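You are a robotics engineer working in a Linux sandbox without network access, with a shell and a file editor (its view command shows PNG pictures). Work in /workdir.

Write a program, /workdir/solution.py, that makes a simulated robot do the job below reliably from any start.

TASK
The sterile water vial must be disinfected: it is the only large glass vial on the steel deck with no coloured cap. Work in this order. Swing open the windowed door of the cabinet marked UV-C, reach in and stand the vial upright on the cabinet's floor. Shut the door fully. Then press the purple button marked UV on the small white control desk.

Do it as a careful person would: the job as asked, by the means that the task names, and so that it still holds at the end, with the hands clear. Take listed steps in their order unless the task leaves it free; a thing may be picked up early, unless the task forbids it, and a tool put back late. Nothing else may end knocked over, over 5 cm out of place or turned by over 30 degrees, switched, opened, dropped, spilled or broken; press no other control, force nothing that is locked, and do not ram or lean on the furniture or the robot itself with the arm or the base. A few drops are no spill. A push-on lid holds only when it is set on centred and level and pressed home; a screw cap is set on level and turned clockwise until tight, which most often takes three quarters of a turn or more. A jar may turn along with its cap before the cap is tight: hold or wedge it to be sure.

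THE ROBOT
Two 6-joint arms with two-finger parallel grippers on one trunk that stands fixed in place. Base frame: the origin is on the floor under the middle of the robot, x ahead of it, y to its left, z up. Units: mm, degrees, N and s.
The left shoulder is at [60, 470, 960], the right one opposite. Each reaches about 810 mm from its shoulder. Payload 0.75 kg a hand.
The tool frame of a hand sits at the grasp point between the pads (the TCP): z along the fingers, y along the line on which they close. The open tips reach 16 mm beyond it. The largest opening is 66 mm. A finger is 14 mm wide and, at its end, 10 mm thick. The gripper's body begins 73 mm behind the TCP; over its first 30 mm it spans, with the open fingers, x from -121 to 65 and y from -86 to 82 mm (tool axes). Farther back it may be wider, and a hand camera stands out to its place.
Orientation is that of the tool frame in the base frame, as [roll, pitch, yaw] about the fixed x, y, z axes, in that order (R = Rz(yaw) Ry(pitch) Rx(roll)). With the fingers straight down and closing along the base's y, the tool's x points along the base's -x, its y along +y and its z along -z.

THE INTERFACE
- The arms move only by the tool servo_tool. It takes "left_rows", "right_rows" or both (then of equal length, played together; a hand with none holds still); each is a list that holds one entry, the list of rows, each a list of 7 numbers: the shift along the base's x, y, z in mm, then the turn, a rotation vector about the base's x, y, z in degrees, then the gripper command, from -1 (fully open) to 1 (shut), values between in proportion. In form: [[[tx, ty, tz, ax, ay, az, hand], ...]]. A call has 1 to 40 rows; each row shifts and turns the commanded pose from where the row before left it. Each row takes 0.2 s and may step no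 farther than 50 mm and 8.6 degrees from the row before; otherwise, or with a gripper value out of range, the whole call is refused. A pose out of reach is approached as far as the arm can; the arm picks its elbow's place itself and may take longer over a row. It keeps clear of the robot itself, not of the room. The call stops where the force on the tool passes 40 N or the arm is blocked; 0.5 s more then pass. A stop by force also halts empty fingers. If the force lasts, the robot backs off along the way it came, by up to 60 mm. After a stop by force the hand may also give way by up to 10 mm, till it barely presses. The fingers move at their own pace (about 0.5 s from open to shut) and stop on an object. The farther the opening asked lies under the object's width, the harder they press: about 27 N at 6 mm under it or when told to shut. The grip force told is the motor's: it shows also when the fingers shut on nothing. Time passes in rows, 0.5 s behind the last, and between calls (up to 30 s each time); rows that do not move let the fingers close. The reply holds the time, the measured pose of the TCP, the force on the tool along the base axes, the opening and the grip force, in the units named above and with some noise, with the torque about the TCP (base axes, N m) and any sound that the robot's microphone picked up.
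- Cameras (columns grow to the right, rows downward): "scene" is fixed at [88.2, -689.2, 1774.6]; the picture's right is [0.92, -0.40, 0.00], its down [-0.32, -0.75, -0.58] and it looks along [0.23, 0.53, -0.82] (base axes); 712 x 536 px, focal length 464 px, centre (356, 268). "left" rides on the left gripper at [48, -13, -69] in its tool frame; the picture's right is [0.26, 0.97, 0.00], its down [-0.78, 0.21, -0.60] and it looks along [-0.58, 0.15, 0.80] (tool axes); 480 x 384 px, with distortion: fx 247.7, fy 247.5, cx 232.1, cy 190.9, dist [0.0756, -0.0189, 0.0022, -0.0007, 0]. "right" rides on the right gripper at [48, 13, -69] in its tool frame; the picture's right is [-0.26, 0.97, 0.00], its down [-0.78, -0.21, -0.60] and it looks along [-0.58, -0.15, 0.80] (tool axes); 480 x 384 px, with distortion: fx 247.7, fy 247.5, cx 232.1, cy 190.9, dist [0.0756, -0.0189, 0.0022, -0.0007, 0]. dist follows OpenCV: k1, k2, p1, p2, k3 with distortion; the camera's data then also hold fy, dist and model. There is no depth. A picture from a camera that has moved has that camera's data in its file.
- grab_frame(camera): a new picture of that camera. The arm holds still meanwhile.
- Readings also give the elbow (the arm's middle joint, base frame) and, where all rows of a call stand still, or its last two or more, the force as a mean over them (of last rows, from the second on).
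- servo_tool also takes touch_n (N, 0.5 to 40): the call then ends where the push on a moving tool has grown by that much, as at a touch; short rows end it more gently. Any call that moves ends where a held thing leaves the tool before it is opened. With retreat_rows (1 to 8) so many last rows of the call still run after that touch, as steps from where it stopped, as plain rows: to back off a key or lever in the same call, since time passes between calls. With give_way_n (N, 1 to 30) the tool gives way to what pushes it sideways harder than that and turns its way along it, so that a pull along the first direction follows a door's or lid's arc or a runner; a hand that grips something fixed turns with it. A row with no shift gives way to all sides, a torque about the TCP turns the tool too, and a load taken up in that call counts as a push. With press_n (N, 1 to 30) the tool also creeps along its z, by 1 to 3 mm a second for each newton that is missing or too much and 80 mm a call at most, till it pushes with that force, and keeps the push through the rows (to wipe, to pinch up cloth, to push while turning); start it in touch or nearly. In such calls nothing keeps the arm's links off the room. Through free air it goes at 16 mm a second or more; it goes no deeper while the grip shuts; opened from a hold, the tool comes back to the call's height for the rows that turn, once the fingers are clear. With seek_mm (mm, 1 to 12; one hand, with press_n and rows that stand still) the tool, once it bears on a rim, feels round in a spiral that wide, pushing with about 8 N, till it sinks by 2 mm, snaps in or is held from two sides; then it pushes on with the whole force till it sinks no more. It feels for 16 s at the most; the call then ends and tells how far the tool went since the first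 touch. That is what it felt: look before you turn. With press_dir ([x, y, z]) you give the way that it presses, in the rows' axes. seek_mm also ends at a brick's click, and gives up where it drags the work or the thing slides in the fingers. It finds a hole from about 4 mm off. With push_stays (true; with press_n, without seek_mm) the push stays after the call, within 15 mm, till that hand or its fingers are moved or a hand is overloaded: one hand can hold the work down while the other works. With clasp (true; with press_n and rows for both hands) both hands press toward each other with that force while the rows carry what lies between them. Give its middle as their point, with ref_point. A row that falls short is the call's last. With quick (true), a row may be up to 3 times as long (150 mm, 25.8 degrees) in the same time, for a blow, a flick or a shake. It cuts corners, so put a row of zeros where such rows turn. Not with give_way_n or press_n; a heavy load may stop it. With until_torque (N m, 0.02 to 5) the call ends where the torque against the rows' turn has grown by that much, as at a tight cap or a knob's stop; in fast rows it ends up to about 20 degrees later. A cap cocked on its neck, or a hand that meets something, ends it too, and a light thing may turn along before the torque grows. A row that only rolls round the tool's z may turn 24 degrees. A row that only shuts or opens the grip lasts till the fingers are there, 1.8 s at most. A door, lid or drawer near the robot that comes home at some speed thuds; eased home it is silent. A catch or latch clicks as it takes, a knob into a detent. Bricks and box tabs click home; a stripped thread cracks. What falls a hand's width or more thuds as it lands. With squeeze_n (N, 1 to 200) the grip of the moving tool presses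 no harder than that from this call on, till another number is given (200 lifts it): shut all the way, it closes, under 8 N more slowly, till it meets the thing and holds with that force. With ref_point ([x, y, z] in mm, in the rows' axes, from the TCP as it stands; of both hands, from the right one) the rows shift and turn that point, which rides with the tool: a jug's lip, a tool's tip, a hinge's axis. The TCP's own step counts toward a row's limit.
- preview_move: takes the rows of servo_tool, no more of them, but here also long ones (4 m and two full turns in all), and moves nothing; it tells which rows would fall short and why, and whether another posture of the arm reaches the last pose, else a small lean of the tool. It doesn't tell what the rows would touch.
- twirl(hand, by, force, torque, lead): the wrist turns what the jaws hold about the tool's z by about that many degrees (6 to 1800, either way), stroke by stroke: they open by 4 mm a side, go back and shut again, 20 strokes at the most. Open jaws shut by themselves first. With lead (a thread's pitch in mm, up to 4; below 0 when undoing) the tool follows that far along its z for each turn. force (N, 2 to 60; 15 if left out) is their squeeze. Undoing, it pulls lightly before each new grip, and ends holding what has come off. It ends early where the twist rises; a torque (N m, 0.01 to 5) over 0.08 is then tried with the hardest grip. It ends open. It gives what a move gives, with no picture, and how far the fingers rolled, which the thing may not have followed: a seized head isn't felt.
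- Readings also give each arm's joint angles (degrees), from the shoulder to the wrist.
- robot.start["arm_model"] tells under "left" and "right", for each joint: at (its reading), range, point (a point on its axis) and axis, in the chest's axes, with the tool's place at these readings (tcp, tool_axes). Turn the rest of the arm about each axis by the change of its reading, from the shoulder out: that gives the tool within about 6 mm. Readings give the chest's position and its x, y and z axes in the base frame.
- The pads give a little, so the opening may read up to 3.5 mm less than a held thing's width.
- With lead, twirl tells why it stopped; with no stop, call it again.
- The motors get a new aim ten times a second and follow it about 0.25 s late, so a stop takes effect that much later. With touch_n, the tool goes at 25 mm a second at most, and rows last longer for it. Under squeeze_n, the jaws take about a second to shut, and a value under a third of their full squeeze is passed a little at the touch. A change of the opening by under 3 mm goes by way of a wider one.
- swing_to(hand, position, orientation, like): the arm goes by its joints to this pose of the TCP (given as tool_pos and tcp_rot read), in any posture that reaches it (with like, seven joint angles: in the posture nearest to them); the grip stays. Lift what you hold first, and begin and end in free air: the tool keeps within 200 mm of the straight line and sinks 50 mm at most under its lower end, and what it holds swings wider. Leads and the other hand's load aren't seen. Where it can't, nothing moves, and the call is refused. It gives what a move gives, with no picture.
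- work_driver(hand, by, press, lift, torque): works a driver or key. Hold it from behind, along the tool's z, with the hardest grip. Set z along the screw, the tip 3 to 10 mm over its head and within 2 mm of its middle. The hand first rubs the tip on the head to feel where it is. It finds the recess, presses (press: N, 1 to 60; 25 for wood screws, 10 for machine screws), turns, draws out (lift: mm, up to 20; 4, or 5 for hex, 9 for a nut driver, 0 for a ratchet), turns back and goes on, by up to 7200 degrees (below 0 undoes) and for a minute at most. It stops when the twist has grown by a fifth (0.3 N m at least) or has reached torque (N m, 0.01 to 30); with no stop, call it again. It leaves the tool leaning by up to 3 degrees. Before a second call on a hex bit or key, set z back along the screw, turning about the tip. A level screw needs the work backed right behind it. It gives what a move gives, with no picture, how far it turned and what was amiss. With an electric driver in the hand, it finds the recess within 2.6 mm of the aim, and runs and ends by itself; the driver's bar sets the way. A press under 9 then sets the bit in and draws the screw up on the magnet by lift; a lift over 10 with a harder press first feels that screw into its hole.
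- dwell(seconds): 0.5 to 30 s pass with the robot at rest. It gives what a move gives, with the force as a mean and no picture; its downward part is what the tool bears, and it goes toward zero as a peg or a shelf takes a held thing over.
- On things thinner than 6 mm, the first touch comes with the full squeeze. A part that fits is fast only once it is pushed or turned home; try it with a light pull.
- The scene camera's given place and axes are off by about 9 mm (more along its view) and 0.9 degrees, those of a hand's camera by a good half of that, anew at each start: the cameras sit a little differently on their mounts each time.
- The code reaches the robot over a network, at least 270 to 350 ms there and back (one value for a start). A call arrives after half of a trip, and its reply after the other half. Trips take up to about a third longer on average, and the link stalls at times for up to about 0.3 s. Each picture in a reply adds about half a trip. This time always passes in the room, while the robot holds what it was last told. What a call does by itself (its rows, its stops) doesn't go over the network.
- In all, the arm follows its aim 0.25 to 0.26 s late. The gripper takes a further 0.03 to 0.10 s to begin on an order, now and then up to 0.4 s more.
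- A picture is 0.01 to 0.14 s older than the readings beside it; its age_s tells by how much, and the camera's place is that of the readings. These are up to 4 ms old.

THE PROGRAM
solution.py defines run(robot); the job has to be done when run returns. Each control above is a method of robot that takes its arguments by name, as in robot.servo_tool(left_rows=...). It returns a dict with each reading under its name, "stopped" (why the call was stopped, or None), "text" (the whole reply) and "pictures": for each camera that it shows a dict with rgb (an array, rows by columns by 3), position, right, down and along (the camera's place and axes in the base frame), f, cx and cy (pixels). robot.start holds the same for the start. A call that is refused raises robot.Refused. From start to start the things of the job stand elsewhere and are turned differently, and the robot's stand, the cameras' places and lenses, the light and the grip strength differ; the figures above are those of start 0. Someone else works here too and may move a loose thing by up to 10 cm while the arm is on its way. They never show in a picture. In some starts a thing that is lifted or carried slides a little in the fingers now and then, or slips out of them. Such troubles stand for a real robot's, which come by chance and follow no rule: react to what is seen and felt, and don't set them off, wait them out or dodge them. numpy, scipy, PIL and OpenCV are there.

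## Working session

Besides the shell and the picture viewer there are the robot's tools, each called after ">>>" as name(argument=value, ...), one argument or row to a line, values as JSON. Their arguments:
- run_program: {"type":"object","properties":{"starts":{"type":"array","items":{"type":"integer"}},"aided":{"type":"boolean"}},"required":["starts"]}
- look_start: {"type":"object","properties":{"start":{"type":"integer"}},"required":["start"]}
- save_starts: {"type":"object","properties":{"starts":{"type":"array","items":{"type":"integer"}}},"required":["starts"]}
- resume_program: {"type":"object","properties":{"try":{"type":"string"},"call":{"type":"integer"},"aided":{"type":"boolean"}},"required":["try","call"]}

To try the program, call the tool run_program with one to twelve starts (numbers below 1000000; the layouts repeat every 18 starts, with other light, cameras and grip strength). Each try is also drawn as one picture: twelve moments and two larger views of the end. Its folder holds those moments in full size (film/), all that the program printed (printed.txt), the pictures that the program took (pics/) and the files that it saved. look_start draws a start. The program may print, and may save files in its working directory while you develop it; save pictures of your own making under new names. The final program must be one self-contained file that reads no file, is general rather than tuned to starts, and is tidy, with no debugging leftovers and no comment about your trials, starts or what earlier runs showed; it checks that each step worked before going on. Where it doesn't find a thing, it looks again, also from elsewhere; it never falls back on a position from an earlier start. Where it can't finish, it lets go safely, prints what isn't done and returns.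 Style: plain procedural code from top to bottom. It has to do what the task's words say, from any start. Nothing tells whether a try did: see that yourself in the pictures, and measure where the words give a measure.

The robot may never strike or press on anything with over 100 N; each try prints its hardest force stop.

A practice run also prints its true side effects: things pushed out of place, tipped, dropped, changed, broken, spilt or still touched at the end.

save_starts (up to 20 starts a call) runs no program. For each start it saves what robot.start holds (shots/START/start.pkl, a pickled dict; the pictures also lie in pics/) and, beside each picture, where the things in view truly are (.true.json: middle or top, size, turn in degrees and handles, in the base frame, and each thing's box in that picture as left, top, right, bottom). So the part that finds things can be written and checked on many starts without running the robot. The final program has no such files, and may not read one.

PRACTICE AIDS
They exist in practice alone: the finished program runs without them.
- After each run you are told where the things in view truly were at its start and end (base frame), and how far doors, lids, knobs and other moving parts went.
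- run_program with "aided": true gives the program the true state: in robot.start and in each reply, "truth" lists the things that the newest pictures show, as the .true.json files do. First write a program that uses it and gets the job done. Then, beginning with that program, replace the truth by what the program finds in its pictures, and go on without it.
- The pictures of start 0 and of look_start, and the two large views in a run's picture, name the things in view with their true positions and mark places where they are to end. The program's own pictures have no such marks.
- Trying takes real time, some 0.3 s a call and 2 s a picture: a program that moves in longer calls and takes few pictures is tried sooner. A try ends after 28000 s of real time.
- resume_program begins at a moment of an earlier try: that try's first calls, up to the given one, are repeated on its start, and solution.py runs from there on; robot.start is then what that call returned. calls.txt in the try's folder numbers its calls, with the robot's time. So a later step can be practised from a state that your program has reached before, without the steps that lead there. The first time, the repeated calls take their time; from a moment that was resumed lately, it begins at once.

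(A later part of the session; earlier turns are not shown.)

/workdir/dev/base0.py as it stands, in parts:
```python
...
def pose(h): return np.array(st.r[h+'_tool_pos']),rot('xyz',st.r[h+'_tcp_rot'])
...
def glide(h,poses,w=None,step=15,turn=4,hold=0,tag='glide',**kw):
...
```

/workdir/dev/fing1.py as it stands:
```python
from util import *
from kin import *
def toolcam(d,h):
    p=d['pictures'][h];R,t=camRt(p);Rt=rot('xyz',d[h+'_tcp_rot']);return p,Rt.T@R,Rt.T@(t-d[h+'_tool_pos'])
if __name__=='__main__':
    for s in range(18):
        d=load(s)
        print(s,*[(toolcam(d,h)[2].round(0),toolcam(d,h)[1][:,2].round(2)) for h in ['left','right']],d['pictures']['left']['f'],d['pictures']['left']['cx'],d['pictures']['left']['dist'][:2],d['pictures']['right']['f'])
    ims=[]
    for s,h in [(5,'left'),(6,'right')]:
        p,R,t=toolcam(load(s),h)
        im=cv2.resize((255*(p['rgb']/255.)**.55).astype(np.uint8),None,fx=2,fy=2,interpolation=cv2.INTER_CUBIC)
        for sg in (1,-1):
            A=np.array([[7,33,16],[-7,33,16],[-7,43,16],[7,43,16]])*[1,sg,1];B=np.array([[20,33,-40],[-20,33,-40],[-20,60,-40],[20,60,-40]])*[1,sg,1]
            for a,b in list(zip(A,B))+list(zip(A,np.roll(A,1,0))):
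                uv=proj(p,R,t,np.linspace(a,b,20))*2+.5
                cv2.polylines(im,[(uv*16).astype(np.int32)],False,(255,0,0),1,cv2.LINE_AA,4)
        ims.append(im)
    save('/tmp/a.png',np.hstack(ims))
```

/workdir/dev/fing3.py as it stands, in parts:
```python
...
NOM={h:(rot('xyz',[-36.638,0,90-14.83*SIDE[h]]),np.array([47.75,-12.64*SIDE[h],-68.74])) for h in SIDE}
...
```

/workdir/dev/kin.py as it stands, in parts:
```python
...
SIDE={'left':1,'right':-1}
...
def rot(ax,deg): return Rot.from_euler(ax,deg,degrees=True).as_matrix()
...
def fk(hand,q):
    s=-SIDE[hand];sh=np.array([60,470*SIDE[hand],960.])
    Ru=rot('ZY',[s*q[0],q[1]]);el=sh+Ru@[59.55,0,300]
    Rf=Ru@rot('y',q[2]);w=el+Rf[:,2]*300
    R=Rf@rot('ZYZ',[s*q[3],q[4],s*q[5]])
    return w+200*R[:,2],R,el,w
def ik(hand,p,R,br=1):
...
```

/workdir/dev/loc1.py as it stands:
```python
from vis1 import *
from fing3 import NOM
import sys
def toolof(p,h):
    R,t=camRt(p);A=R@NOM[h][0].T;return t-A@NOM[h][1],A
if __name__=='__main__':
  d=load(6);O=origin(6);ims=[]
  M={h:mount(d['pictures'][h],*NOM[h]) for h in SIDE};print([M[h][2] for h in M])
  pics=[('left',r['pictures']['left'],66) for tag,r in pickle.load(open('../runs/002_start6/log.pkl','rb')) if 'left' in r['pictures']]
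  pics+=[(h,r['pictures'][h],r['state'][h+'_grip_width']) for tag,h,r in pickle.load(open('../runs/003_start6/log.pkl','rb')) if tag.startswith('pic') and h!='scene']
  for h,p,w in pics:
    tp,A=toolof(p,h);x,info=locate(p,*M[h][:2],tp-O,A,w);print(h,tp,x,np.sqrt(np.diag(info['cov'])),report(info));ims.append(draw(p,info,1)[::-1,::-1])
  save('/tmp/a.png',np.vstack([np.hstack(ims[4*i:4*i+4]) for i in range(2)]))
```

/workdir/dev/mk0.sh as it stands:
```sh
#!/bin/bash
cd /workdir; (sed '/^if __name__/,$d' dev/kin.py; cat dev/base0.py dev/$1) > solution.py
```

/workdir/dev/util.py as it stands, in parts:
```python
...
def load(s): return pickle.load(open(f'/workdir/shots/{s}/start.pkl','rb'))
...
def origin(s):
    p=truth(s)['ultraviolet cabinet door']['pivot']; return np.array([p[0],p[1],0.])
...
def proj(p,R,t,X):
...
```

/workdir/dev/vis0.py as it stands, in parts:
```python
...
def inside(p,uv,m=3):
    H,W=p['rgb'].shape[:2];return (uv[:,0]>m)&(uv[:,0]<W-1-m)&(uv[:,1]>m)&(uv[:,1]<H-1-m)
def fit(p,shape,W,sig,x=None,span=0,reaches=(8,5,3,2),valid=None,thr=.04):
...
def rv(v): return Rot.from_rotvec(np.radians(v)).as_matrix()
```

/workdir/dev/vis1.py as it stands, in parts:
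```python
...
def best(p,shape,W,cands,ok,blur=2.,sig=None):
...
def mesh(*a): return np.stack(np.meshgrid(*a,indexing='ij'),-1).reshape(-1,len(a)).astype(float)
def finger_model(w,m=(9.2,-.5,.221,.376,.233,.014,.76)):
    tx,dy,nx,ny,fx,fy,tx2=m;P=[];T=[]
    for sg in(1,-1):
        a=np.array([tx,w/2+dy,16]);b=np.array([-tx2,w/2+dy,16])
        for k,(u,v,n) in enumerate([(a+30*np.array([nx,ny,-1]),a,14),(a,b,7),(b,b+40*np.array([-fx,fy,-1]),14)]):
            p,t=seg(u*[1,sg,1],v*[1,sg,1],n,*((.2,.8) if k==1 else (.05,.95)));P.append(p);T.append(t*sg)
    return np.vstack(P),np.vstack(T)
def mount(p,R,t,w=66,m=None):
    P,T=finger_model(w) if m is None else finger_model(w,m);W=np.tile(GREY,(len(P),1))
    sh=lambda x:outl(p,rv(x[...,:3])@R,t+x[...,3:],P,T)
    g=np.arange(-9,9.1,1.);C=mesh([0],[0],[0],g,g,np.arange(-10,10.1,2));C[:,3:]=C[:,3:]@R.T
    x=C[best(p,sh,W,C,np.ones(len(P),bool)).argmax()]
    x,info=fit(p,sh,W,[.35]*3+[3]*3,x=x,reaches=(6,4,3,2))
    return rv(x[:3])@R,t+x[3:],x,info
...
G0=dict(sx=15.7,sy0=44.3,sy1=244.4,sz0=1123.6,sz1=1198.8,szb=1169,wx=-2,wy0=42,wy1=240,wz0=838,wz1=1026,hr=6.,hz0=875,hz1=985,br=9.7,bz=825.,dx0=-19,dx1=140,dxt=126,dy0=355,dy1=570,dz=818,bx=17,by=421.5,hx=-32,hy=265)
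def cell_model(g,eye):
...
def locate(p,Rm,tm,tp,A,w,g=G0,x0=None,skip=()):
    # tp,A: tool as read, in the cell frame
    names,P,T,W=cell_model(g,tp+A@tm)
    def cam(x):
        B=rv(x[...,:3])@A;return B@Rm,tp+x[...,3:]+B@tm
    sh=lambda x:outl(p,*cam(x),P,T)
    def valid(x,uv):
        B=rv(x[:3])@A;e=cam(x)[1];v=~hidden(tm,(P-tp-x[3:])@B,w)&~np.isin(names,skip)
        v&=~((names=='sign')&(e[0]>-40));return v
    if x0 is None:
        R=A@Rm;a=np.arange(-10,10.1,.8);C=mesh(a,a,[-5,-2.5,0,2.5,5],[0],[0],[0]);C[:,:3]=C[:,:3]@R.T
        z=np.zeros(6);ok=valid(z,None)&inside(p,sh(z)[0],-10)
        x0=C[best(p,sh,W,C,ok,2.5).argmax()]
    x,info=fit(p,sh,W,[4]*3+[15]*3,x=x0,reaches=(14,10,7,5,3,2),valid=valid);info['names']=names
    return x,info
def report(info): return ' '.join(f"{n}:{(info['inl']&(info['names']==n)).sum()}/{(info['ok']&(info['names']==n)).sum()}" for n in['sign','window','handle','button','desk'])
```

```bash
cd /workdir/dev; python3 - <<'E'
import re
s=open('vis1.py').read()
a=s.index("    if x0 is None:");b=s.index("def report")
s=s[:a]+'''    if x0 is None:
        R=A@Rm;a=np.arange(-12,12.1,1.);C=mesh(a,a,[-6,-3,0,3,6],[0],[0],[0]);C[:,:3]=C[:,:3]@R.T
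        z=np.zeros(6);ok=valid(z,None)&inside(p,sh(z)[0],-10);ok[::2]=False
        sc=best(p,sh,W,C,ok,4);st=[]
        for k in np.argsort(-sc):
            if all(np.linalg.norm(C[k]-c)>2.5 for c in st): st.append(C[k])
            if len(st)==8: break
    else: st=[x0]
    res=[fit(p,sh,W,[4]*3+[15]*3,x=c,reaches=(28,20,14,10,7,5,3,2) if x0 is None else (5,3,2),valid=valid) for c in st]
    x,info=max(res,key=lambda r:r[1]['inl'].sum());info['names']=names
    return x,info
'''+s[b:]
s=s.replace("m=(9.2,-.5,.221,.376,.233,.014,.76)","m=(10.467,-0.893,0.209,0.413,0.312,0.072,-0.359)")
open('vis1.py','w').write(s)
E
cat > loc2.py <<'E'
from vis1 import *
from fing3 import NOM
from loc1 import toolof
import glob
data=[]
for f in sorted(glob.glob('../runs/005_*/log.pkl')):
    log=pickle.load(open(f,'rb'));s=int(f.split('start')[1].split('/')[0]);O=origin(s)
    pics=[(h,r['pictures'][h],r['state']) for tag,h,r in log if tag.startswith('pic') and h!='scene']
    M={}
    for h in SIDE:
        ms=[mount(p,*NOM[h]) for p in [log[0][2]['pictures'][h]]+[p for hh,p,_ in pics if hh==h][:1]]
        M[h]=max(ms,key=lambda m:m[3]['inl'].sum())[:2];print(s,h,[(m[2],int(m[3]['inl'].sum())) for m in ms])
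    for k,(h,p,st) in enumerate(pics):
        if k==8: continue
        tp,A=toolof(p,h);x,info=locate(p,*M[h],tp-O,A,66)
        data.append(dict(s=s,h=h,p=p,M=M[h],tp=tp,O=O,A=A,x=x,info=info,q=np.delete(st[h+'_joint angles'],2)))
pickle.dump(data,open('cal.pkl','wb'))
E
cat > ba.py <<'E'
from vis1 import *
from scipy.sparse import lil_matrix
data=pickle.load(open('cal.pkl','rb'))
free=['sx','sy0','sy1','sz0','sz1','szb','wx','wy0','wy1','wz0','wz1','hr','br','bz','dx0','dx1','dxt','dy0','dy1','dz','hx','hy'];free.remove('dx0')
g=dict(G0);n=len(free);sg=np.array([{'hx':1,'hy':1,'dz':.5}.get(k,5) for k in free]);g0=np.array([G0[k] for k in free])
for rnd in range(3):
    for d in data:
        d['x'],d['info']=locate(d['p'],*d['M'],d['tp']-d['O'],d['A'],66,g=g,x0=d['x'] if d['info']['inl'].sum()>.6*d['info']['ok'].sum() else None)
    D=[d for d in data if d['info']['inl'].sum()>.5*d['info']['ok'].sum()]
    def f(z):
        gg=dict(g,**dict(zip(free,z[:n])));r=[(z[:n]-g0)/sg]
        for k,d in enumerate(D):
            x=z[n+6*k:n+6+6*k];B=rv(x[:3])@d['A'];t=d['tp']-d['O']+x[3:]+B@d['M'][1];i=d['info']
            P=cell_model(gg,t)[1]
            r+=[((proj(d['p'],B@d['M'][0],t,P)-i['tgt'])*i['n']).sum(1)[i['good']]/.5,x/([5]*3+[20]*3)]
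        return np.concatenate(r)
    z0=np.r_[[g[k] for k in free],np.concatenate([d['x'] for d in D])];Sp=lil_matrix((len(f(z0)),len(z0)));Sp[:,:n]=1;row=n
    for k,d in enumerate(D):
        m=d['info']['good'].sum()+6;Sp[row:row+m,n+6*k:n+6+6*k]=1;row+=m
    from scipy.optimize._numdiff import approx_derivative,group_columns
    z=z0;grp=group_columns(Sp)
    for it in range(5):
        r=f(z);J=approx_derivative(f,z,method='2-point',abs_step=1e-3,sparsity=(Sp.tocsr(),grp)).toarray();w=1/(1+r*r/2)
        z=z-np.linalg.solve(J.T@(J*w[:,None]),J.T@(w*r))
    g.update(zip(free,z[:n].round(1).tolist()))
    for k,d in enumerate(D): d['x']=z[n+6*k:n+6+6*k]
    print(len(D),len(data),np.median(abs(f(z)))*.5,g)
for d in data:
    d['x'],d['info']=locate(d['p'],*d['M'],d['tp']-d['O'],d['A'],66,g=g,x0=d['x'])
pickle.dump(data,open('cal2.pkl','wb'))
for d in data:
    if d['s'] in(6,2): print(d['s'],d['h'][0],d['tp'].round(),d['x'],np.sqrt(np.diag(d['info']['cov']))[3:],report(d['info']))
E
time python3 loc2.py; time python3 ba.py
```

```text
12 left [(array([ 0.1, -0.1, -0.1,  0.1, -2.9, -2. ]), 69), (array([ 0.1, -0.1, -0.1, -0. , -2.8, -2. ]), 55)]
12 right [(array([-0.1,  0. ,  0.2, -1.4, -2.6,  4.2]), 69), (array([-0.1,  0. ,  0.2, -1.4, -2.5,  4.2]), 62)]
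2 left [(array([-0. , -0.1, -0.1, -9.6,  4.5,  6.5]), 67), (array([ 0.1, -0.1, -0.1, -5.7,  0. , -4.5]), 40)]
2 right [(array([-0.3,  0.2,  0.2,  0.4,  0.6,  4.1]), 68), (array([-0.2,  0.2,  0.2,  0.5,  0.7,  4.1]), 68)]
4 left [(array([-0. , -0.2,  0.5, -5.6, -2.9, -2.2]), 67), (array([ 0.1, -0.2, -0.1, -4.3, -5.6, -7.4]), 48)]
4 right [(array([-0.5, -0. ,  0.5,  1.9,  4.3, -1.7]), 52), (array([-0.5, -0.1,  0.5,  2. ,  4.2, -1.8]), 68)]
6 left [(array([-0.1,  0. , -0. , -4.8,  4. ,  7.9]), 65), (array([ 0.1,  0.1, -0.3, -4. ,  2.9,  5.2]), 54)]
6 right [(array([-0.4, -0. ,  0.4,  5.8,  2.9, -8.6]), 67), (array([-0.3, -0.1,  0.4,  5.8,  2.8, -8.5]), 64)]
60 64 0.15195977201065547 {'sx': 15.8, 'sy0': 46.4, 'sy1': 245.6, 'sz0': 1122.6, 'sz1': 1197.5, 'szb': 1167.5, 'wx': 3.3, 'wy0': 42.3, 'wy1': 239.7, 'wz0': 838.3, 'wz1': 1025.6, 'hr': 5.1, 'hz0': 875, 'hz1': 985, 'br': 9.8, 'bz': 825.0, 'dx0': -19, 'dx1': 139.8, 'dxt': 126.0, 'dy0': 355.6, 'dy1': 569.0, 'dz': 817.9, 'bx': 17, 'by': 421.5, 'hx': -31.9, 'hy': 265.2}
62 64 0.16104599587711196 {'sx': 15.4, 'sy0': 46.7, 'sy1': 245.8, 'sz0': 1122.3, 'sz1': 1197.1, 'szb': 1167.2, 'wx': 4.2, 'wy0': 42.3, 'wy1': 239.7, 'wz0': 837.9, 'wz1': 1025.4, 'hr': 5.1, 'hz0': 875, 'hz1': 985, 'br': 9.8, 'bz': 824.9, 'dx0': -19, 'dx1': 139.9, 'dxt': 126.0, 'dy0': 355.7, 'dy1': 568.9, 'dz': 817.9, 'bx': 17, 'by': 421.5, 'hx': -32.1, 'hy': 265.3}
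62 64 0.15893930519982657 {'sx': 15.3, 'sy0': 46.9, 'sy1': 245.9, 'sz0': 1122.2, 'sz1': 1197.1, 'szb': 1167.1, 'wx': 4.1, 'wy0': 42.4, 'wy1': 239.8, 'wz0': 837.9, 'wz1': 1025.3, 'hr': 5.0, 'hz0': 875, 'hz1': 985, 'br': 9.8, 'bz': 824.9, 'dx0': -19, 'dx1': 139.8, 'dxt': 126.0, 'dy0': 355.7, 'dy1': 568.9, 'dz': 817.9, 'bx': 17, 'by': 421.5, 'hx': -32.1, 'hy': 265.4}
2 l [ 345.  187. 1088.] [ 5.2 -6.6  1.6 11.1 -2.7  7.2] [2.7 4.8 3.4] sign:0/0 window:0/0 handle:0/0 button:40/40 desk:44/44
2 l [ 345.   96. 1042.] [  2.1  -6.8  -2.   -0.1 -17.9  12.7] [0.6 0.6 1.1] sign:59/59 window:40/41 handle:24/24 button:19/26 desk:32/33
2 l [374.  31. 979.] [  1.3  -6.7  -3.3  -7.1 -24.   13.6] [0.4 0.6 1. ] sign:57/57 window:39/43 handle:24/24 button:3/4 desk:22/26
2 l [423.  -1. 929.] [  1.2  -6.3  -4.  -11.8 -27.8  15.9] [0.5 0.8 0.8] sign:18/18 window:42/44 handle:10/10 button:0/0 desk:9/19
2 l [ 345.   93. 1030.] [  2.   -6.8  -2.2  -0.7 -18.8  12.4] [0.5 0.6 1.1] sign:64/64 window:39/40 handle:24/24 button:18/25 desk:34/34
2 l [422. 168. 983.] [  4.   -6.4  -2.3   3.1 -16.7  11.9] [1.1 2.1 1.4] sign:0/0 window:2/5 handle:7/7 button:30/40 desk:43/44
2 l [522. 187. 930.] [ 7.5 -4.9 -0.   4.2 -6.2  3.3] [0.9 1.1 0.9] sign:0/0 window:0/0 handle:0/0 button:33/40 desk:32/33
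2 l [426. 166. 969.] [  4.1  -6.4  -2.5   3.2 -17.1  11.6] [1.1 2.1 1.5] sign:0/0 window:1/3 handle:4/4 button:30/40 desk:41/41
2 r [ 343.  -88. 1043.] [-0.9 -0.   0.4 -1.7  1.2  5.7] [0.5 0.8 1.1] sign:49/49 window:50/50 handle:24/24 button:31/40 desk:29/41
2 r [ 341.  -49. 1013.] [-0.9  0.1  0.5 -2.   1.   6.3] [0.5 0.7 1.2] sign:39/39 window:46/46 handle:24/24 button:32/40 desk:35/44
2 r [371. -25. 977.] [-0.9 -0.   0.4 -3.2  1.6  7.3] [0.4 0.6 1.1] sign:36/36 window:31/31 handle:24/24 button:23/31 desk:27/38
2 r [420.  -2. 947.] [-0.9 -0.1 -0.  -4.2  2.7  8.4] [0.5 1.1 1.1] sign:24/24 window:21/22 handle:24/24 button:0/0 desk:14/25
2 r [450.   8. 935.] [-0.9  0.1 -0.2 -6.4  2.4  8.2] [3.3 2.3 1.4] sign:14/20 window:17/17 handle:22/24 button:0/0 desk:0/0
2 r [424.  -2. 928.] [-0.9  0.1 -0.  -4.6  2.5  8.7] [0.6 1.  1. ] sign:11/16 window:26/26 handle:23/24 button:0/0 desk:18/32
2 r [374. -24. 957.] [-0.9  0.2  0.3 -2.9  2.1  7.9] [0.5 0.6 1.2] sign:23/23 window:31/32 handle:24/24 button:24/40 desk:30/43
2 r [ 303. -135.  969.] [-0.4 -0.7  0.5 -2.4  5.   8.9] [0.8 1.4 1.8] sign:45/45 window:34/34 handle:24/24 button:40/40 desk:24/44
6 l [ 291.  286. 1078.] [-2.7  3.5  1.9 -2.1 -1.   1.9] [2.7 4.9 3.6] sign:0/0 window:0/0 handle:0/0 button:40/40 desk:44/44
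6 l [ 290.  199. 1042.] [-1.6  4.1  3.4  1.7  6.3 -3.1] [0.7 0.7 1.3] sign:23/23 window:36/36 handle:24/24 button:33/40 desk:42/43
6 l [321. 130. 979.] [-1.4  3.6  4.4  4.5 11.5 -3.3] [0.5 0.5 1.1] sign:6/6 window:38/38 handle:24/24 button:20/30 desk:34/36
6 l [370. 101. 929.] [-1.7  3.1  4.8  5.8 14.3 -2.4] [0.5 0.5 1.3] sign:0/0 window:32/32 handle:24/24 button:9/16 desk:22/31
6 l [ 293.  194. 1035.] [-1.6  4.   3.4  1.6  6.7 -2.9] [0.7 0.7 1.3] sign:23/23 window:35/35 handle:24/24 button:31/40 desk:41/42
6 l [368. 268. 982.] [-2.6  3.3  3.7 -0.3  5.1 -1.4] [1.1 2.7 1.7] sign:0/0 window:1/3 handle:3/3 button:24/35 desk:36/38
6 l [470. 289. 930.] [-3.2  2.5  3.2  0.9  0.2  2.4] [0.9 1.2 1. ] sign:0/0 window:0/0 handle:0/0 button:22/22 desk:31/32
6 l [373. 269. 975.] [-2.5  3.1  3.8 -0.7  5.  -1.5] [1.2 2.4 1.9] sign:0/0 window:0/1 handle:1/1 button:22/31 desk:36/38
6 r [ 295.   12. 1040.] [  0.8   4.8  -3.4   1.5 -16.1  -4.3] [0.4 0.7 1. ] sign:64/64 window:49/49 handle:22/22 button:30/40 desk:31/43
6 r [ 293.   51. 1010.] [  0.7   4.9  -3.    0.2 -15.7  -3.7] [0.5 0.7 1.2] sign:35/35 window:46/46 handle:24/24 button:29/40 desk:33/44
6 r [322.  73. 976.] [  0.8   4.6  -3.9   4.1 -18.6  -3.3] [0.3 0.5 0.9] sign:33/33 window:45/45 handle:24/24 button:22/34 desk:26/41
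6 r [371.  94. 942.] [  1.2   4.2  -4.5   7.5 -22.2  -2. ] [0.5 0.9 0.8] sign:23/23 window:33/33 handle:24/24 button:0/0 desk:13/27
6 r [403. 104. 934.] [ -3.2 -12.4  -1.1   1.9  -9.8 -64.7] [2.2 1.8 1. ] sign:15/39 window:3/27 handle:4/24 button:0/13 desk:1/29
6 r [373.  96. 923.] [ 0.9  4.  -5.3  7.5  4.1 -2.1] [1.  1.2 1.8] sign:2/8 window:15/29 handle:12/24 button:0/6 desk:14/35
6 r [325.  74. 952.] [  0.8   4.6  -4.1   4.6 -18.9  -2.2] [0.4 0.5 1. ] sign:19/19 window:43/43 handle:24/24 button:21/36 desk:24/41
6 r [252. -35. 964.] [  1.5   2.9  -5.6  11.6 -17.3   3.4] [0.8 1.1 1.5] sign:63/63 window:44/46 handle:24/24 button:38/40 desk:21/44
real	0m26.652s
user	0m25.057s
sys	0m1.744s

real	0m27.670s
user	0m29.075s
sys	0m0.868s
```

```bash
cd /workdir/dev; cat > jo.py <<'E'
from vis1 import *
from fing3 import NOM
data=[d for d in pickle.load(open('cal2.pkl','rb')) if d['info']['inl'].sum()>.7*d['info']['ok'].sum()]
for d in data:
    br=1 if d['q'][4]>0 else -1;d['qq']=ik(d['h'],d['tp'],d['A'],br)
print('q diff',np.abs([d['qq']-d['q'] for d in data]).max(0))
def grav(h,q):
    # gravity moments about each joint axis (arbitrary unit: kg*m)
    s=-SIDE[h];sh=np.array([60,470*SIDE[h],960.]);p,R,el,w=fk(h,q)
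    Ru=rot('ZY',[s*q[0],q[1]]);Rf=Ru@rot('y',q[2]);R5=Rf@rot('z',s*q[3])
    ms=[(1.0,sh+.7*(el-sh),1),(.8,el+.5*(w-el),2),(.1,w+50*R[:,2],4),(.6,w+110*R[:,2]-12*R[:,0],5)]
    ax=[(sh,[0,0,s]),(sh,Ru[:,1]),(el,Ru[:,1]),(w,s*Rf[:,2]),(w,R5[:,1]),(w,s*R[:,2])]
    return np.array([sum(m*np.cross(c-o,[0,0,-9.81e-3])@a for m,c,k in ms if k>=j) for j,(o,a) in enumerate(ax)])
keys=sorted({(d['s'],d['h']) for d in data})
for d in data: d['tau']=grav(d['h'],d['qq']);d['L']=np.linalg.cholesky(np.linalg.inv(d['info']['cov']*.3+np.diag([.05]*3+[.3]*3)**2))
def resid(d,dq,mt,c):
    p,R,_,_=fk(d['h'],d['qq']+dq+c*d['tau'])
    # measured tool frame = true tool frame with a small mount error
    p=p+R@mt[3:];R=R@rv(mt[:3])
    return np.r_[np.degrees(Rot.from_matrix(R@d['A'].T).as_rotvec()),p-d['tp']]-d['x']
if __name__=='__main__':
  for comp in(0,1):
    def f(z):
        r=[z[:6]/2]
        for k,key in enumerate(keys):
            e=z[6+12*k:18+12*k];r+=[e/([4]*6+[.4]*3+[1.5]*3)]
            r+=[d['L'].T@resid(d,e[:6],e[6:],z[:6]*comp) for d in data if (d['s'],d['h'])==key]
        return np.concatenate(r)
    z=np.zeros(6+12*len(keys))
    z=least_squares(f,z,method='lm').x
    print('comp',np.round(z[:6],2).tolist(),'chi',np.sqrt(np.mean(f(z)**2)))
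    for k,key in enumerate(keys):
        e=z[6+12*k:18+12*k];R=np.array([resid(d,e[:6],e[6:],z[:6]*comp) for d in data if (d['s'],d['h'])==key])
        print(key,e[:6],e[6:],'rms',np.sqrt((R**2).mean(0)))
E
time python3 jo.py
```

```text
q diff [0.2 0.4 0.6 0.5 0.5 0.4]
comp [0.0, 0.0, 0.0, -0.0, 0.0, -0.0] chi 1.165868125747674
(2, 'left') [ 2.7  0.7 -0.8 -8.9 -0.4  3.1] [-0.8  0.7 -0.   2.1 -5.8 -1.1] rms [0.1 0.2 0.2 1.3 0.7 1.1]
(2, 'right') [ 0.5  0.1 -0.2 -0.2 -0.8 -0.6] [-0.1  0.6 -0.  -4.7 -0.1 -3.1] rms [0.1 0.2 0.3 0.7 0.9 0.6]
(4, 'left') [-0.   0.2 -0.7  0.3  0.6 -1. ] [-0.2 -0.1  0.  -1.6  0.5 -0.9] rms [0.  0.1 0.1 0.7 0.5 0.7]
(4, 'right') [ 1.7  0.3 -0.2 -4.6  1.   1.5] [ 0.9 -0.2  0.  -5.  -0.1  3.4] rms [0.1 0.1 0.2 0.5 0.5 0.7]
(6, 'left') [-1.3 -0.1 -0.3  4.2  0.7  0.6] [-0.3  0.3 -0.  -3.1  3.4  0.5] rms [0.1 0.1 0.1 0.8 0.5 0.6]
(6, 'right') [-1.4 -0.7  0.3  5.2 -1.6 -0.1] [-0.7  0.  -0.  -1.1 -1.5 -5.2] rms [0.1 0.1 0.1 0.7 1.  0.7]
(12, 'left') [ 0.1  0.  -0.1 -0.2  0.3 -1.9] [-0.6 -0.4  0.  -1.1  0.5 -1. ] rms [0.  0.  0.1 0.6 0.4 0.6]
(12, 'right') [ 0.  -0.2  0.2  0.5 -0.8 -3.7] [ 0.3  0.3 -0.  -5.  -1.1 -2. ] rms [0.1 0.1 0.1 0.4 0.6 0.7]
comp [-0.0, -0.01, 0.09, 0.41, 0.03, 0.75] chi 1.1469306924205405
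(2, 'left') [ 2.7  0.9 -1.3 -9.  -0.2  3.1] [-0.8  0.6 -0.   2.1 -5.5 -1.2] rms [0.1 0.2 0.2 1.3 0.7 1. ]
(2, 'right') [ 0.5  0.2 -0.5 -0.3 -0.7 -0.7] [-0.1  0.5 -0.  -5.  -0.3 -3.3] rms [0.1 0.2 0.3 0.7 0.9 0.6]
(4, 'left') [ 0.   0.4 -1.2  0.2  0.9 -1.1] [-0.1 -0.2  0.  -1.7  0.6 -0.7] rms [0.  0.1 0.1 0.7 0.5 0.7]
(4, 'right') [ 1.6  0.4 -0.5 -4.7  1.   1.5] [ 0.9 -0.3  0.  -5.2 -0.4  3. ] rms [0.1 0.1 0.2 0.5 0.5 0.6]
(6, 'left') [-1.3  0.2 -0.8  4.2  0.9  0.6] [-0.2  0.1 -0.  -3.   4.   0.2] rms [0.1 0.2 0.1 0.8 0.5 0.6]
(6, 'right') [-1.4 -0.7  0.1  5.1 -1.5 -0.2] [-0.6 -0.1 -0.  -1.4 -1.5 -5.2] rms [0.1 0.1 0.1 0.7 1.  0.6]
(12, 'left') [ 0.1  0.3 -0.6 -0.3  0.5 -1.9] [-0.5 -0.5  0.  -1.   0.9 -1.3] rms [0.  0.1 0.1 0.6 0.4 0.6]
(12, 'right') [ 0.  -0.1 -0.1  0.4 -0.7 -3.7] [ 0.3  0.3 -0.  -5.2 -1.2 -2.1] rms [0.1 0.1 0.1 0.3 0.6 0.6]
real	0m10.451s
user	0m10.581s
sys	0m0.084s
```

```bash
cd /workdir/dev; cat > rd.py <<'E'
from vis1 import *
from fing3 import NOM
from loc1 import toolof
import glob
np.set_printoptions(precision=2)
for f in sorted(glob.glob('../runs/005_*/log.pkl')):
    log=pickle.load(open(f,'rb'))
    for H in SIDE:
        A=[];B=[]
        for tag,h,r in log:
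            if tag.startswith('pic') and h==H:
                s=r['state'];p=np.array(s[h+'_tool_pos']);R=rot('xyz',s[h+'_tcp_rot'])
                tp,C=toolof(r['pictures'][h],h);fp,FR,_,_=fk(h,np.delete(s[h+'_joint angles'],2))
                A.append(np.r_[R.T@(tp-p),np.degrees(Rot.from_matrix(R.T@C).as_rotvec())]);B.append(np.r_[(fp-p),np.degrees(Rot.from_matrix(R.T@FR).as_rotvec())])
        print(f[8:20],H,'cam-read',np.mean(A,0),np.std(A,0),'fk-read',np.mean(B,0),np.std(B,0))
# friction: measured joints minus commanded
E
python3 rd.py; cat > fr.py <<'E'
from vis1 import *
import glob,re
for f in sorted(glob.glob('../runs/005_start[62]/printed.txt'))+['../runs/003_start6/printed.txt']:
    prev={}
    print(f)
    for l in open(f):
        m=re.match(r'\s*[\d.]+ (\w+)\s+([lr]) p \[(.*?)\] err \[(.*?)\] \[(.*?)\] F \[(.*?)\].*q \[(.*?)\]',l)
        if not m: continue
        h={'l':'left','r':'right'}[m[2]];p,e,er,F,q=[np.array(m[i].split(),float) for i in range(3,8)]
        J=np.array([np.r_[fk(h,q+d*.01)[0]-fk(h,q)[0],np.degrees(Rot.from_matrix(fk(h,q+d*.01)[1]@fk(h,q)[1].T).as_rotvec())]/.01 for d in np.eye(6)]).T
        dq=np.linalg.solve(J,np.r_[e,er])
        if h in prev and m[1]!='swing' and (h=='right' or '005_start6' in f) and not('003' in f and h=='left') and not '005_start2' in f: print(m[1],h[0],'moved',(q-prev[h]).astype(int),'lag',dq)
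        prev[h]=q
E
python3 fr.py
```

```text
005_start12/ left cam-read [-0.88 -0.71 -0.62  0.03  0.02 -0.  ] [0.11 0.28 0.47 0.03 0.03 0.02] fk-read [ 0.01  0.04 -0.49 -0.03  0.07  0.05] [0.22 0.21 0.25 0.05 0.04 0.04]
005_start12/ right cam-read [ 0.48  0.04 -0.29  0.03  0.03 -0.01] [0.19 0.17 0.34 0.04 0.03 0.03] fk-read [ 0.02  0.12 -0.08 -0.    0.06 -0.03] [0.26 0.25 0.31 0.04 0.04 0.03]
005_start2/l left cam-read [-1.03  0.48 -0.52  0.01 -0.02 -0.03] [0.23 0.2  0.33 0.04 0.05 0.02] fk-read [ 0.08  0.01 -0.23  0.01  0.06  0.01] [0.21 0.23 0.25 0.06 0.06 0.05]
005_start2/l right cam-read [ 0.49  0.27 -0.27  0.   -0.01 -0.04] [0.2  0.25 0.43 0.03 0.03 0.02] fk-read [ 0.22  0.07 -0.03  0.    0.03 -0.05] [0.27 0.27 0.3  0.04 0.05 0.06]
005_start4/l left cam-read [ 0.67  0.78 -0.27 -0.03  0.03  0.07] [0.28 0.15 0.37 0.04 0.03 0.03] fk-read [ 0.05 -0.03 -0.23 -0.01  0.04  0.03] [0.15 0.16 0.41 0.05 0.04 0.05]
005_start4/l right cam-read [ 0.57 -0.07 -0.34 -0.    0.03  0.07] [0.19 0.18 0.4  0.07 0.06 0.02] fk-read [ 0.13  0.01 -0.24 -0.    0.08 -0.06] [0.17 0.2  0.29 0.03 0.04 0.04]
005_start6/l left cam-read [ 0.24  0.65 -1.58 -0.04 -0.05  0.02] [0.28 0.16 0.15 0.06 0.05 0.03] fk-read [ 0.23  0.12 -0.28 -0.06  0.05  0.02] [0.23 0.24 0.32 0.03 0.04 0.05]
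005_start6/l right cam-read [ 0.4   0.03 -0.24  0.01 -0.02 -0.01] [0.17 0.2  0.17 0.05 0.04 0.08] fk-read [ 0.19  0.09 -0.15 -0.01  0.06 -0.05] [0.28 0.17 0.34 0.05 0.05 0.05]
../runs/005_start2/printed.txt
../runs/005_start6/printed.txt
glide l moved [  6  -7  15  -7 -15   6] lag [0.1 0.1 0.5 0.1 0.1 0. ]
glide l moved [ 21  -2  17 -28 -34  17] lag [ 0.3 -0.7  0.4 -0.   0.4 -0.2]
glide l moved [  4  19  -5 -17  -6  25] lag [-0.  -0.7  1.3 -0.1 -0.5  0. ]
glide l moved [ -3  14  -6 -15  -3  17] lag [-0.  -0.7  1.5 -0.6 -0.4  0.4]
glide l moved [ -1 -32  11  31   8 -42] lag [ 0.   0.6  0.7 -0.4 -1.   0.3]
glide l moved [-20   8  -1   9  -1  -2] lag [ 0.2 -1.1  1.   0.4  0.1 -0.4]
glide l moved [-19  27 -30  25  17 -32] lag [-0.2 -0.7  1.3  0.  -0.7 -0.4]
glide l moved [ 18 -25  29 -25 -17  32] lag [-0.4  0.5  0.5  0.1 -0.2 -0.5]
glide l moved [-32 -12 -18  26  43 -47] lag [-0.2  0.3  0.4  0.2 -0.2 -0.3]
glide r moved [ 33  39 -56 122 -21 -98] lag [-0.2  0.2  1.4 -0.6  0.6  0.9]
glide r moved [  1  11 -15   7  -7  -2] lag [ 0.1  0.   1.6 -0.5  0.4  1.1]
glide r moved [ -1   7   1 -16   6  14] lag [ 0.1 -0.1  0.7  0.1  0.1  0.1]
glide r moved [ -3  10  -5 -17   2  12] lag [ 0.1 -0.1  2.2 -0.5  0.2  1. ]
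glide r moved [-3  5 -5 -6  1  3] lag [-0.1 -0.2  1.7  0.1  0.   0.3]
glide r moved [ 3 -3  4  7 -1 -4] lag [-0.1  2.5  0.8 -0.3  0.3  0.7]
glide r moved [  3  -9   5  16  -2 -11] lag [-0.2  2.8 -0.2  0.1  0.1  0.1]
glide r moved [  0 -30  49 -41  21  33] lag [ 0.4  2.   0.1  0.1 -0.4  0.5]
../runs/003_start6/printed.txt
still r moved [0 0 0 0 0 0] lag [-0.1  0.4  0.6  0.4  0.1 -0.1]
still r moved [0 0 0 0 0 0] lag [-0.1  0.4  0.5  0.5  0.1 -0.2]
glide r moved [ -8  11 -13  -3   6  -1] lag [ 0.3  0.6  0.4  0.5 -0.4 -0. ]
glide r moved [ -3   5 -10   1   4  -4] lag [ 0.2  0.2  1.2 -0.2  0.1  0.7]
glide r moved [-2  5 -8  3  2 -5] lag [ 1.8 -2.2  5.2 -0.1 -2.   3.2]
glide r moved [-2  1 -5 -1  2 -3] lag [-0.  -1.   1.  -0.7  0.6 -0.1]
door3 r moved [ 0 -1  7 -4  3  5] lag [-0.5  1.8 -0.2 -0.2  0.7 -0.6]
door6 r moved [ 1 -3  6 -4  1  5] lag [-0.4  1.9 -0.7 -0.2  0.8 -0.8]
door15 r moved [  1  -9  17 -16   4  16] lag [-0.5  1.3 -0.4 -0.2  0.7 -0.7]
door30 r moved [  0 -12  23 -30   2  26] lag [-0.2  0.9 -0.7 -1.   1.3  0.5]
door45 r moved [ -4 -10  18 -32  -5  23] lag [-0.6  0.4 -0.7 -2.2  1.2  1.7]
door60 r moved [ -9  -7  13 -30  -9  16] lag [-0.4 -0.1 -0.9 -2.   0.9  2.3]
door75 r moved [-15  -4   7 -31 -13  11] lag [-0.1 -0.7 -0.8 -1.6 -0.   3.1]
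door45 r moved [ 24   9 -19  60  21 -26] lag [-0.8 -1.9  0.5 -2.6  0.7  1.8]
door15 r moved [  4  21 -40  61   5 -49] lag [-0.2 -1.3  0.9 -1.7  1.3  0.5]
door6 r moved [ -1   9 -16  16  -4 -15] lag [-0.1 -1.5  1.8 -2.   1.   1.1]
door3 r moved [ 0  3 -8  5 -2 -6] lag [-0.  -1.2  1.2 -1.2  0.9  0.4]
door0 r moved [-1  5 -8  5 -2 -7] lag [ 0.  -0.8  0.6 -0.8  0.9 -0.4]
glide r moved [ 0  2 -4  4 -3 -2] lag [ 0.  -0.8  0.7 -0.2 -0.6 -0.3]
glide r moved [  7 -14  27  -8  -5  14] lag [-0.3  1.4 -0.1 -0.5  0.6 -0.8]
```

```bash
cd /workdir; cat > dev/t3.py <<'E'
def main():
    # joint-space moves with known commands
    import builtins
    out=open('out.txt','w');P=builtins.print;builtins.print=lambda *a,**k:P(*a,file=out)
    rec=[]
    def jm(h,q,n=6,hold=1):
        q0=st.qc[h];ok=glide(h,[fk(h,q0+(q-q0)*k/n)[:2] for k in range(1,n+1)],step=45,turn=8,hold=hold);st.qc[h]=q.copy();rec.append((h,q.copy(),st.r))
    st.qc={h:ik(h,*pose(h),1) for h in SIDE}
    rng=np.random.default_rng(1)
    for h,bases in [('left',[[10,-15,100,0,90,10],[50,-5,115,-35,50,60],[70,20,85,-45,55,80],[10,-15,100,0,90,10]]),('right',[[0,-15,100,0,90,0],[60,0,100,0,70,0],[80,30,60,0,60,0]])]:
        for b in bases:
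            b=np.array(b,float);jm(h,b,14)
            for k in range(8):
                jm(h,b+rng.choice([-1,1],6)*rng.uniform(0,3.5,6),3)
            if b[0]==50 or b[0]==60:
                st.r=st.robot.swing_to(hand=h,position=list(fk(h,b)[0]),orientation=list(Rot.from_matrix(fk(h,b)[1]).as_euler('xyz',degrees=True)));st.aim[h]=fk(h,b)[:2];st.qc[h]=b.copy();rec.append((h+'swing',b,st.r))
                for k in range(4): jm(h,b+(-1)**k*3,3)
    pickle.dump(rec,open('rec.pkl','wb'));out.close();builtins.print=P
E
dev/mk0.sh t3.py; cd dev; python3 -c "
from kin import *
for h,b in [('left',[50,-5,115,-35,50,60]),('left',[70,20,85,-45,55,80]),('right',[60,0,100,0,70,0]),('right',[80,30,60,0,60,0])]: print(fk(h,b)[0].round())"
```

```text
[ 380.  225. 1000.]
[ 350.   12. 1002.]
[ 255. -132. 1011.]
[ 164.  122. 1017.]
```

>>> run_program(
  starts=[9],
  aided=true,
)

```text
start 9: the program ran to its end; ended at 139 s after 73 calls; force stops 0; side effects: none; picture: runs/006_start9/film.png
truly, at the start (base frame, mm): ultraviolet cabinet door middle [550.0, -85.0, 930.0], turned to 0.0 degrees (shut 0.0, open 120.0); sterile water vial middle [422.0, 336.0, 833.0], turned -135.0 degrees; ultraviolet start button middle [561.0, 187.0, 822.0], slid to -0.0 (shut 0.0, open 4.0); label print button middle [561.0, 146.0, 822.0], slid to -0.0 (shut 0.0, open 4.0); carousel index button middle [561.0, 227.0, 822.0], slid to -0.0 (shut 0.0, open 4.0); right mixer button middle [561.0, 268.0, 822.0], slid to -0.0 (shut 0.0, open 4.0); left mixer button middle [561.0, 309.0, 822.0], slid to -0.0 (shut 0.0, open 4.0); mix time dial middle [623.0, 210.0, 828.0], turned to -60.0 degrees (shut -60.0, open 60.0); cell power switch middle [633.0, 300.0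, 838.0], turned to 22.0 degrees (shut -22.0, open 22.0); right cell drawer middle [390.0, 80.0, 635.0], slid to 0.0 (shut 0.0, open 360.0); spray bottle trigger middle [745.0, 210.0, 960.0], turned to -0.0 degrees (shut 0.0, open 20.0); flip cap middle [603.0, 432.0, 893.0], turned -96.0 degrees
truly, at the end (base frame, mm): ultraviolet cabinet door middle [550.0, -85.0, 930.0], turned to 0.0 degrees (shut 0.0, open 120.0); sterile water vial middle [422.0, 336.0, 833.0], turned -135.0 degrees; ultraviolet start button middle [561.0, 187.0, 822.0], slid to -0.0 (shut 0.0, open 4.0); flip cap middle [603.0, 432.0, 893.0], turned -96.0 degrees; flip cap middle [614.0, 500.0, 893.0], turned -111.0 degrees; flip cap middle [613.0, 568.0, 893.0], turned -89.0 degrees; large meropenem vial middle [603.0, 432.0, 837.0], turned -96.0 degrees; left mixer button middle [561.0, 309.0, 822.0], slid to -0.0 (shut 0.0, open 4.0); large ampicillin vial middle [614.0, 500.0, 837.0], turned -111.0 degrees; right mixer button middle [561.0, 268.0, 822.0], slid to -0.0 (shut 0.0, open 4.0); right cell drawer middle [390.0, 80.0, 635.0], slid to 0.0 (shut 0.0, open 360.0); large vancomycin vial middle [613.0, 568.0, 837.0], turned -89.0 degrees; label print button middle [561.0, 146.0, 822.0], slid to -0.0 (shut 0.0, open 4.0); steel vial tray middle [600.0, 500.0, 789.0], turned -89.0 degrees; carousel index button middle [561.0, 227.0, 822.0], slid to -0.0 (shut 0.0, open 4.0); cell power switch middle [633.0, 300.0, 838.0], turned to 22.0 degrees (shut -22.0, open 22.0)
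truly, parts that move: ultraviolet cabinet door turns from 0 (shut) to 120 (open) degrees: 0 at the start, 0 to 0 on the way, 0 at the end; ultraviolet start button slides from 0 (shut) to 4 (open) mm: -0 at the start, -0 to -0 on the way, -0 at the end; label print button slides from 0 (shut) to 4 (open) mm: -0 at the start, -0 to -0 on the way, -0 at the end; carousel index button slides from 0 (shut) to 4 (open) mm: -0 at the start, -0 to -0 on the way, -0 at the end; right mixer button slides from 0 (shut) to 4 (open) mm: -0 at the start, -0 to -0 on the way, -0 at the end; left mixer button slides from 0 (shut) to 4 (open) mm: -0 at the start, -0 to -0 on the way, -0 at the end; mix time dial turns from -60 (shut) to 60 (open) degrees: -60 at the start, -60 to -60 on the way, -60 at the end; cell power switch turns from -22 (shut) to 22 (open) degrees: 22 at the start, 22 to 22 on the way, 22 at the end
```

```bash
cd /workdir/dev; cat > fr2.py <<'E'
from vis1 import *
import matplotlib; matplotlib.use('Agg'); import matplotlib.pyplot as plt
E
python3 -c "import matplotlib" 2>&1; cat > fr2.py <<'E'
from vis1 import *
np.set_printoptions(precision=2)
def jac(h,q):
    p,R,_,_=fk(h,q)
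    return np.array([np.r_[(fk(h,q+d*.01)[0]-p)/1000,Rot.from_matrix(fk(h,q+d*.01)[1]@R.T).as_rotvec()]/np.radians(.01) for d in np.eye(6)]).T
rec=pickle.load(open('../runs/006_start9/rec.pkl','rb'));prev=None;rows=[]
for tag,qc,r in rec:
    h=tag.replace('swing','');q=ik(h,np.array(r[h+'_tool_pos']),rot('xyz',r[h+'_tcp_rot']),1)
    tau=jac(h,q).T@np.r_[r[h+'_force'],r[h+'_moment']]
    if prev is not None: rows.append((tag,qc,q-prev,q-qc,tau))
    prev=q
for k,(tag,qc,dq,lag,tau) in enumerate(rows):
    if 8<=k<30 or k>58: print(tag[0],tag[-5:]=='swing',' | '.join(f'{dq[j]:5.1f} {lag[j]:5.2f} {tau[j]:5.2f}' for j in range(6)))
for h in SIDE:
  for j in range(6):
    A=np.array([(r[3][j],r[4][j]) for r in rows if r[0]==h][:17]);c=np.polyfit(A[:,1],A[:,0],1);print(h,j,c,np.std(A[:,0]-np.polyval(c,A[:,1])).round(2),end='; ')
  print()
E
python3 fr2.py
```

```text
Traceback (most recent call last):
  File "<string>", line 1, in <module>
    import matplotlib
ModuleNotFoundError: No module named 'matplotlib'
l False  41.1 -0.50 -0.41 |   6.9 -1.26 -2.54 |  18.0 -0.06 -2.90 | -38.1  0.94 -0.65 | -41.3 -0.16 -0.30 |  50.6 -1.29  0.05
l False   0.1 -0.36 -0.11 |   2.2 -1.46 -2.33 |   3.3 -0.01 -2.59 |  -2.9  0.91 -0.58 |   2.7 -0.51 -0.70 |   2.1 -1.45  0.05
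l False  -2.8 -0.29  1.11 |  -0.8  0.33  1.72 |   0.1  0.39 -0.61 |   3.1  0.53  0.17 |  -1.5 -0.17 -1.05 |  -3.3 -1.32 -0.04
l False   2.7 -0.45 -1.15 |  -0.1 -0.87  1.52 |  -1.2  0.61  4.43 |  -0.5  0.97  0.65 |   1.1 -0.02  1.82 |  -0.2 -1.27  0.01
l False  -2.8 -0.23  0.88 |   0.7 -1.46 -2.20 |   0.8  0.02 -2.64 |   1.5  0.93 -0.42 |  -4.3 -0.15 -0.50 |   0.5 -1.39 -0.09
l False   3.1 -0.44 -1.00 |  -0.0 -0.16  2.36 |  -5.0  0.53  3.92 |  -3.2  1.38  0.79 |   1.5 -0.11  1.23 |  -0.8 -1.60  0.13
l False  -2.0 -0.10  0.95 |  -3.2  0.53  1.99 |  -0.0  0.36 -0.01 |   2.9  0.57  0.18 |   1.5 -0.66 -1.20 |   0.6 -1.07 -0.08
l False   0.6 -0.45 -0.57 |   0.2 -1.07 -2.45 |   0.0 -0.17 -2.29 |  -4.3  0.93 -0.50 |  -3.7 -0.03  0.02 |  -1.4 -0.95  0.12
l False   3.6 -0.32  0.23 |   2.6 -1.31 -2.01 |   2.2 -0.21 -2.52 |   4.7  0.57 -0.56 |   1.9 -0.13 -0.93 |   3.1 -1.06 -0.07
l True  -1.9  0.21  0.50 |   0.0  0.46 -1.62 |   0.1  0.15 -2.79 |  -2.1  0.21 -0.34 |   0.4 -0.43 -1.26 |   0.6  0.05  0.05
l False   2.7 -0.08 -0.15 |   2.4 -0.12 -2.06 |   2.9 -0.00 -2.59 |   2.6 -0.18 -0.87 |   3.3 -0.09 -0.82 |   2.9 -0.08 -0.13
l False  -5.7  0.27  0.28 |  -4.1  1.80  3.20 |  -5.1  0.93  3.33 |  -5.6  0.27  0.95 |  -5.8  0.14  0.87 |  -5.7  0.20  0.10
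l False   5.4 -0.30 -0.10 |   4.2 -0.02 -1.94 |   4.9 -0.18 -2.62 |   5.9  0.15 -0.84 |   5.6 -0.31 -0.90 |   5.4 -0.44 -0.12
l False  -5.7 -0.03  0.36 |  -4.5  1.44  3.33 |  -5.1  0.76  3.37 |  -5.4  0.73  0.98 |  -5.2  0.53  0.81 |  -6.1 -0.57  0.12
l False  22.9 -0.12 -3.09 |  26.6  0.05  0.26 | -26.6  1.12  4.87 |  -7.4  0.38  0.74 |   7.3 -0.20  3.33 |  23.4 -0.13  0.05
l False   2.7 -0.15 -2.19 |   2.0  0.17  1.29 |  -0.7  0.96  5.47 |   3.0  0.03  0.79 |   1.5 -0.11  3.22 |  -0.6  0.34 -0.05
l False  -1.7  0.15  1.17 |   0.0  0.64 -2.27 |   0.4 -0.00 -2.93 |  -5.8  0.51 -0.49 |  -0.0 -0.12 -1.26 |   4.1 -0.01  0.05
l False  -1.7  0.18  0.89 |   0.0  0.66 -1.68 |   2.7  0.20 -2.54 |   3.1 -0.02 -0.62 |   1.9 -0.32 -1.35 |  -0.6  0.18 -0.03
l False   2.0 -0.20  0.45 |  -1.2  2.59  3.39 |  -3.0  0.43  0.95 |   1.3  0.28  0.49 |   0.4  0.16 -0.73 |  -3.9 -0.06  0.00
l False   1.8 -0.25  0.49 |  -0.3  0.49 -2.15 |   0.7  0.14 -3.19 |  -5.0  0.48 -0.72 |  -2.7 -0.01 -1.03 |  -2.0 -0.08  0.06
l False  -4.0  0.19 -1.27 |   2.2  0.14 -0.18 |  -0.3  1.04  3.43 |   4.4 -0.15  0.40 |   0.3 -0.14  2.63 |   4.8  0.05 -0.13
l False   2.3 -0.09 -0.51 |  -3.2  2.42  4.15 |  -2.1  0.98  3.20 |  -4.3  0.09  0.98 |  -3.4  0.35  0.81 |   0.6  0.19  0.08
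r False   2.6 -0.15 -0.18 |   2.3  0.23 -1.98 |   3.0 -0.05 -2.10 |   3.3 -0.04 -0.09 |   2.9 -0.44 -0.77 |   2.7 -0.13  0.05
r False  -5.8  0.09  0.21 |  -4.3  1.98  2.48 |  -5.4  0.53  1.61 |  -5.8  0.15  0.33 |  -4.8  0.71  0.31 |  -5.6  0.31  0.12
r False   5.6 -0.30 -0.49 |   4.2  0.15 -1.69 |   5.3 -0.20 -1.68 |   5.7 -0.13 -0.32 |   5.3  0.01 -0.63 |   5.3 -0.43 -0.04
r False  -5.3  0.36  0.35 |  -4.3  1.80  2.54 |  -5.3  0.51  2.01 |  -5.9 -0.08  0.35 |  -5.2  0.80  0.46 |  -5.1  0.46  0.07
r False  22.5 -0.10 -0.20 |  31.6  0.39  1.34 | -36.8  0.68  4.75 |   3.0 -0.06 -0.06 |  -7.4  0.43  3.78 |   2.5 -0.05 -0.02
r False  -1.7  0.20  0.96 |  -0.7  2.73  4.17 |  -1.0  0.42  2.60 |   0.4 -0.05  0.36 |  -1.2  0.66  0.74 |   0.4 -0.10  0.02
r False   4.2 -0.10 -0.35 |   2.5  0.25 -2.97 |   2.0  0.23 -2.44 |   2.8 -0.13 -0.17 |   3.6 -0.11 -1.00 |  -1.0  0.20 -0.04
r False  -4.9  0.18  0.07 |  -0.8  2.53  2.73 |  -1.9  1.11  0.34 |  -1.4 -0.21  0.10 |  -6.1  0.04 -0.50 |   0.7  0.10  0.02
r False   3.3 -0.18 -0.19 |  -2.1  2.68 -0.93 |   1.2  0.13 -5.85 |   0.7 -0.11  0.04 |  -0.2 -0.04 -4.58 |  -2.5  0.29  0.04
r False   0.1 -0.01  0.07 |   3.2  0.34 -2.40 |   1.8  0.05 -1.88 |   0.6 -0.09 -0.07 |   6.2 -0.40 -0.87 |   5.3 -0.22 -0.07
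r False   1.9 -0.28 -0.35 |  -1.2  2.77  3.00 |  -3.1  0.68  1.70 |  -2.9  0.21  0.08 |  -1.3  0.42  0.48 |  -5.4  0.31  0.10
r False  -4.7 -0.03  0.73 |   0.1  2.63 -0.56 |   3.4  0.04 -5.32 |  -0.4  0.47  0.33 |   0.5  0.01 -4.37 |  -0.4 -0.08  0.06
r False  -0.6  0.31  0.61 |   1.3  0.25  1.72 |  -0.5  1.13  5.35 |   0.0 -0.31  0.23 |  -1.3  0.06  4.12 |   0.2  0.02  0.03
left 0 [ 0.13 -0.53] 0.2; left 1 [ 0.33 -0.35] 0.57; left 2 [ 0.07 -0.24] 0.49; left 3 [0.19 0.86] 0.22; left 4 [0.07 0.27] 0.53; left 5 [-0.36 -0.93] 0.41; 
right 0 [0.46 0.45] 0.13; right 1 [0.3  0.13] 0.58; right 2 [ 0.1  -0.07] 0.26; right 3 [ 0.43 -0.6 ] 0.17; right 4 [0.04 0.3 ] 0.26; right 5 [2.66 0.55] 0.33; 
```

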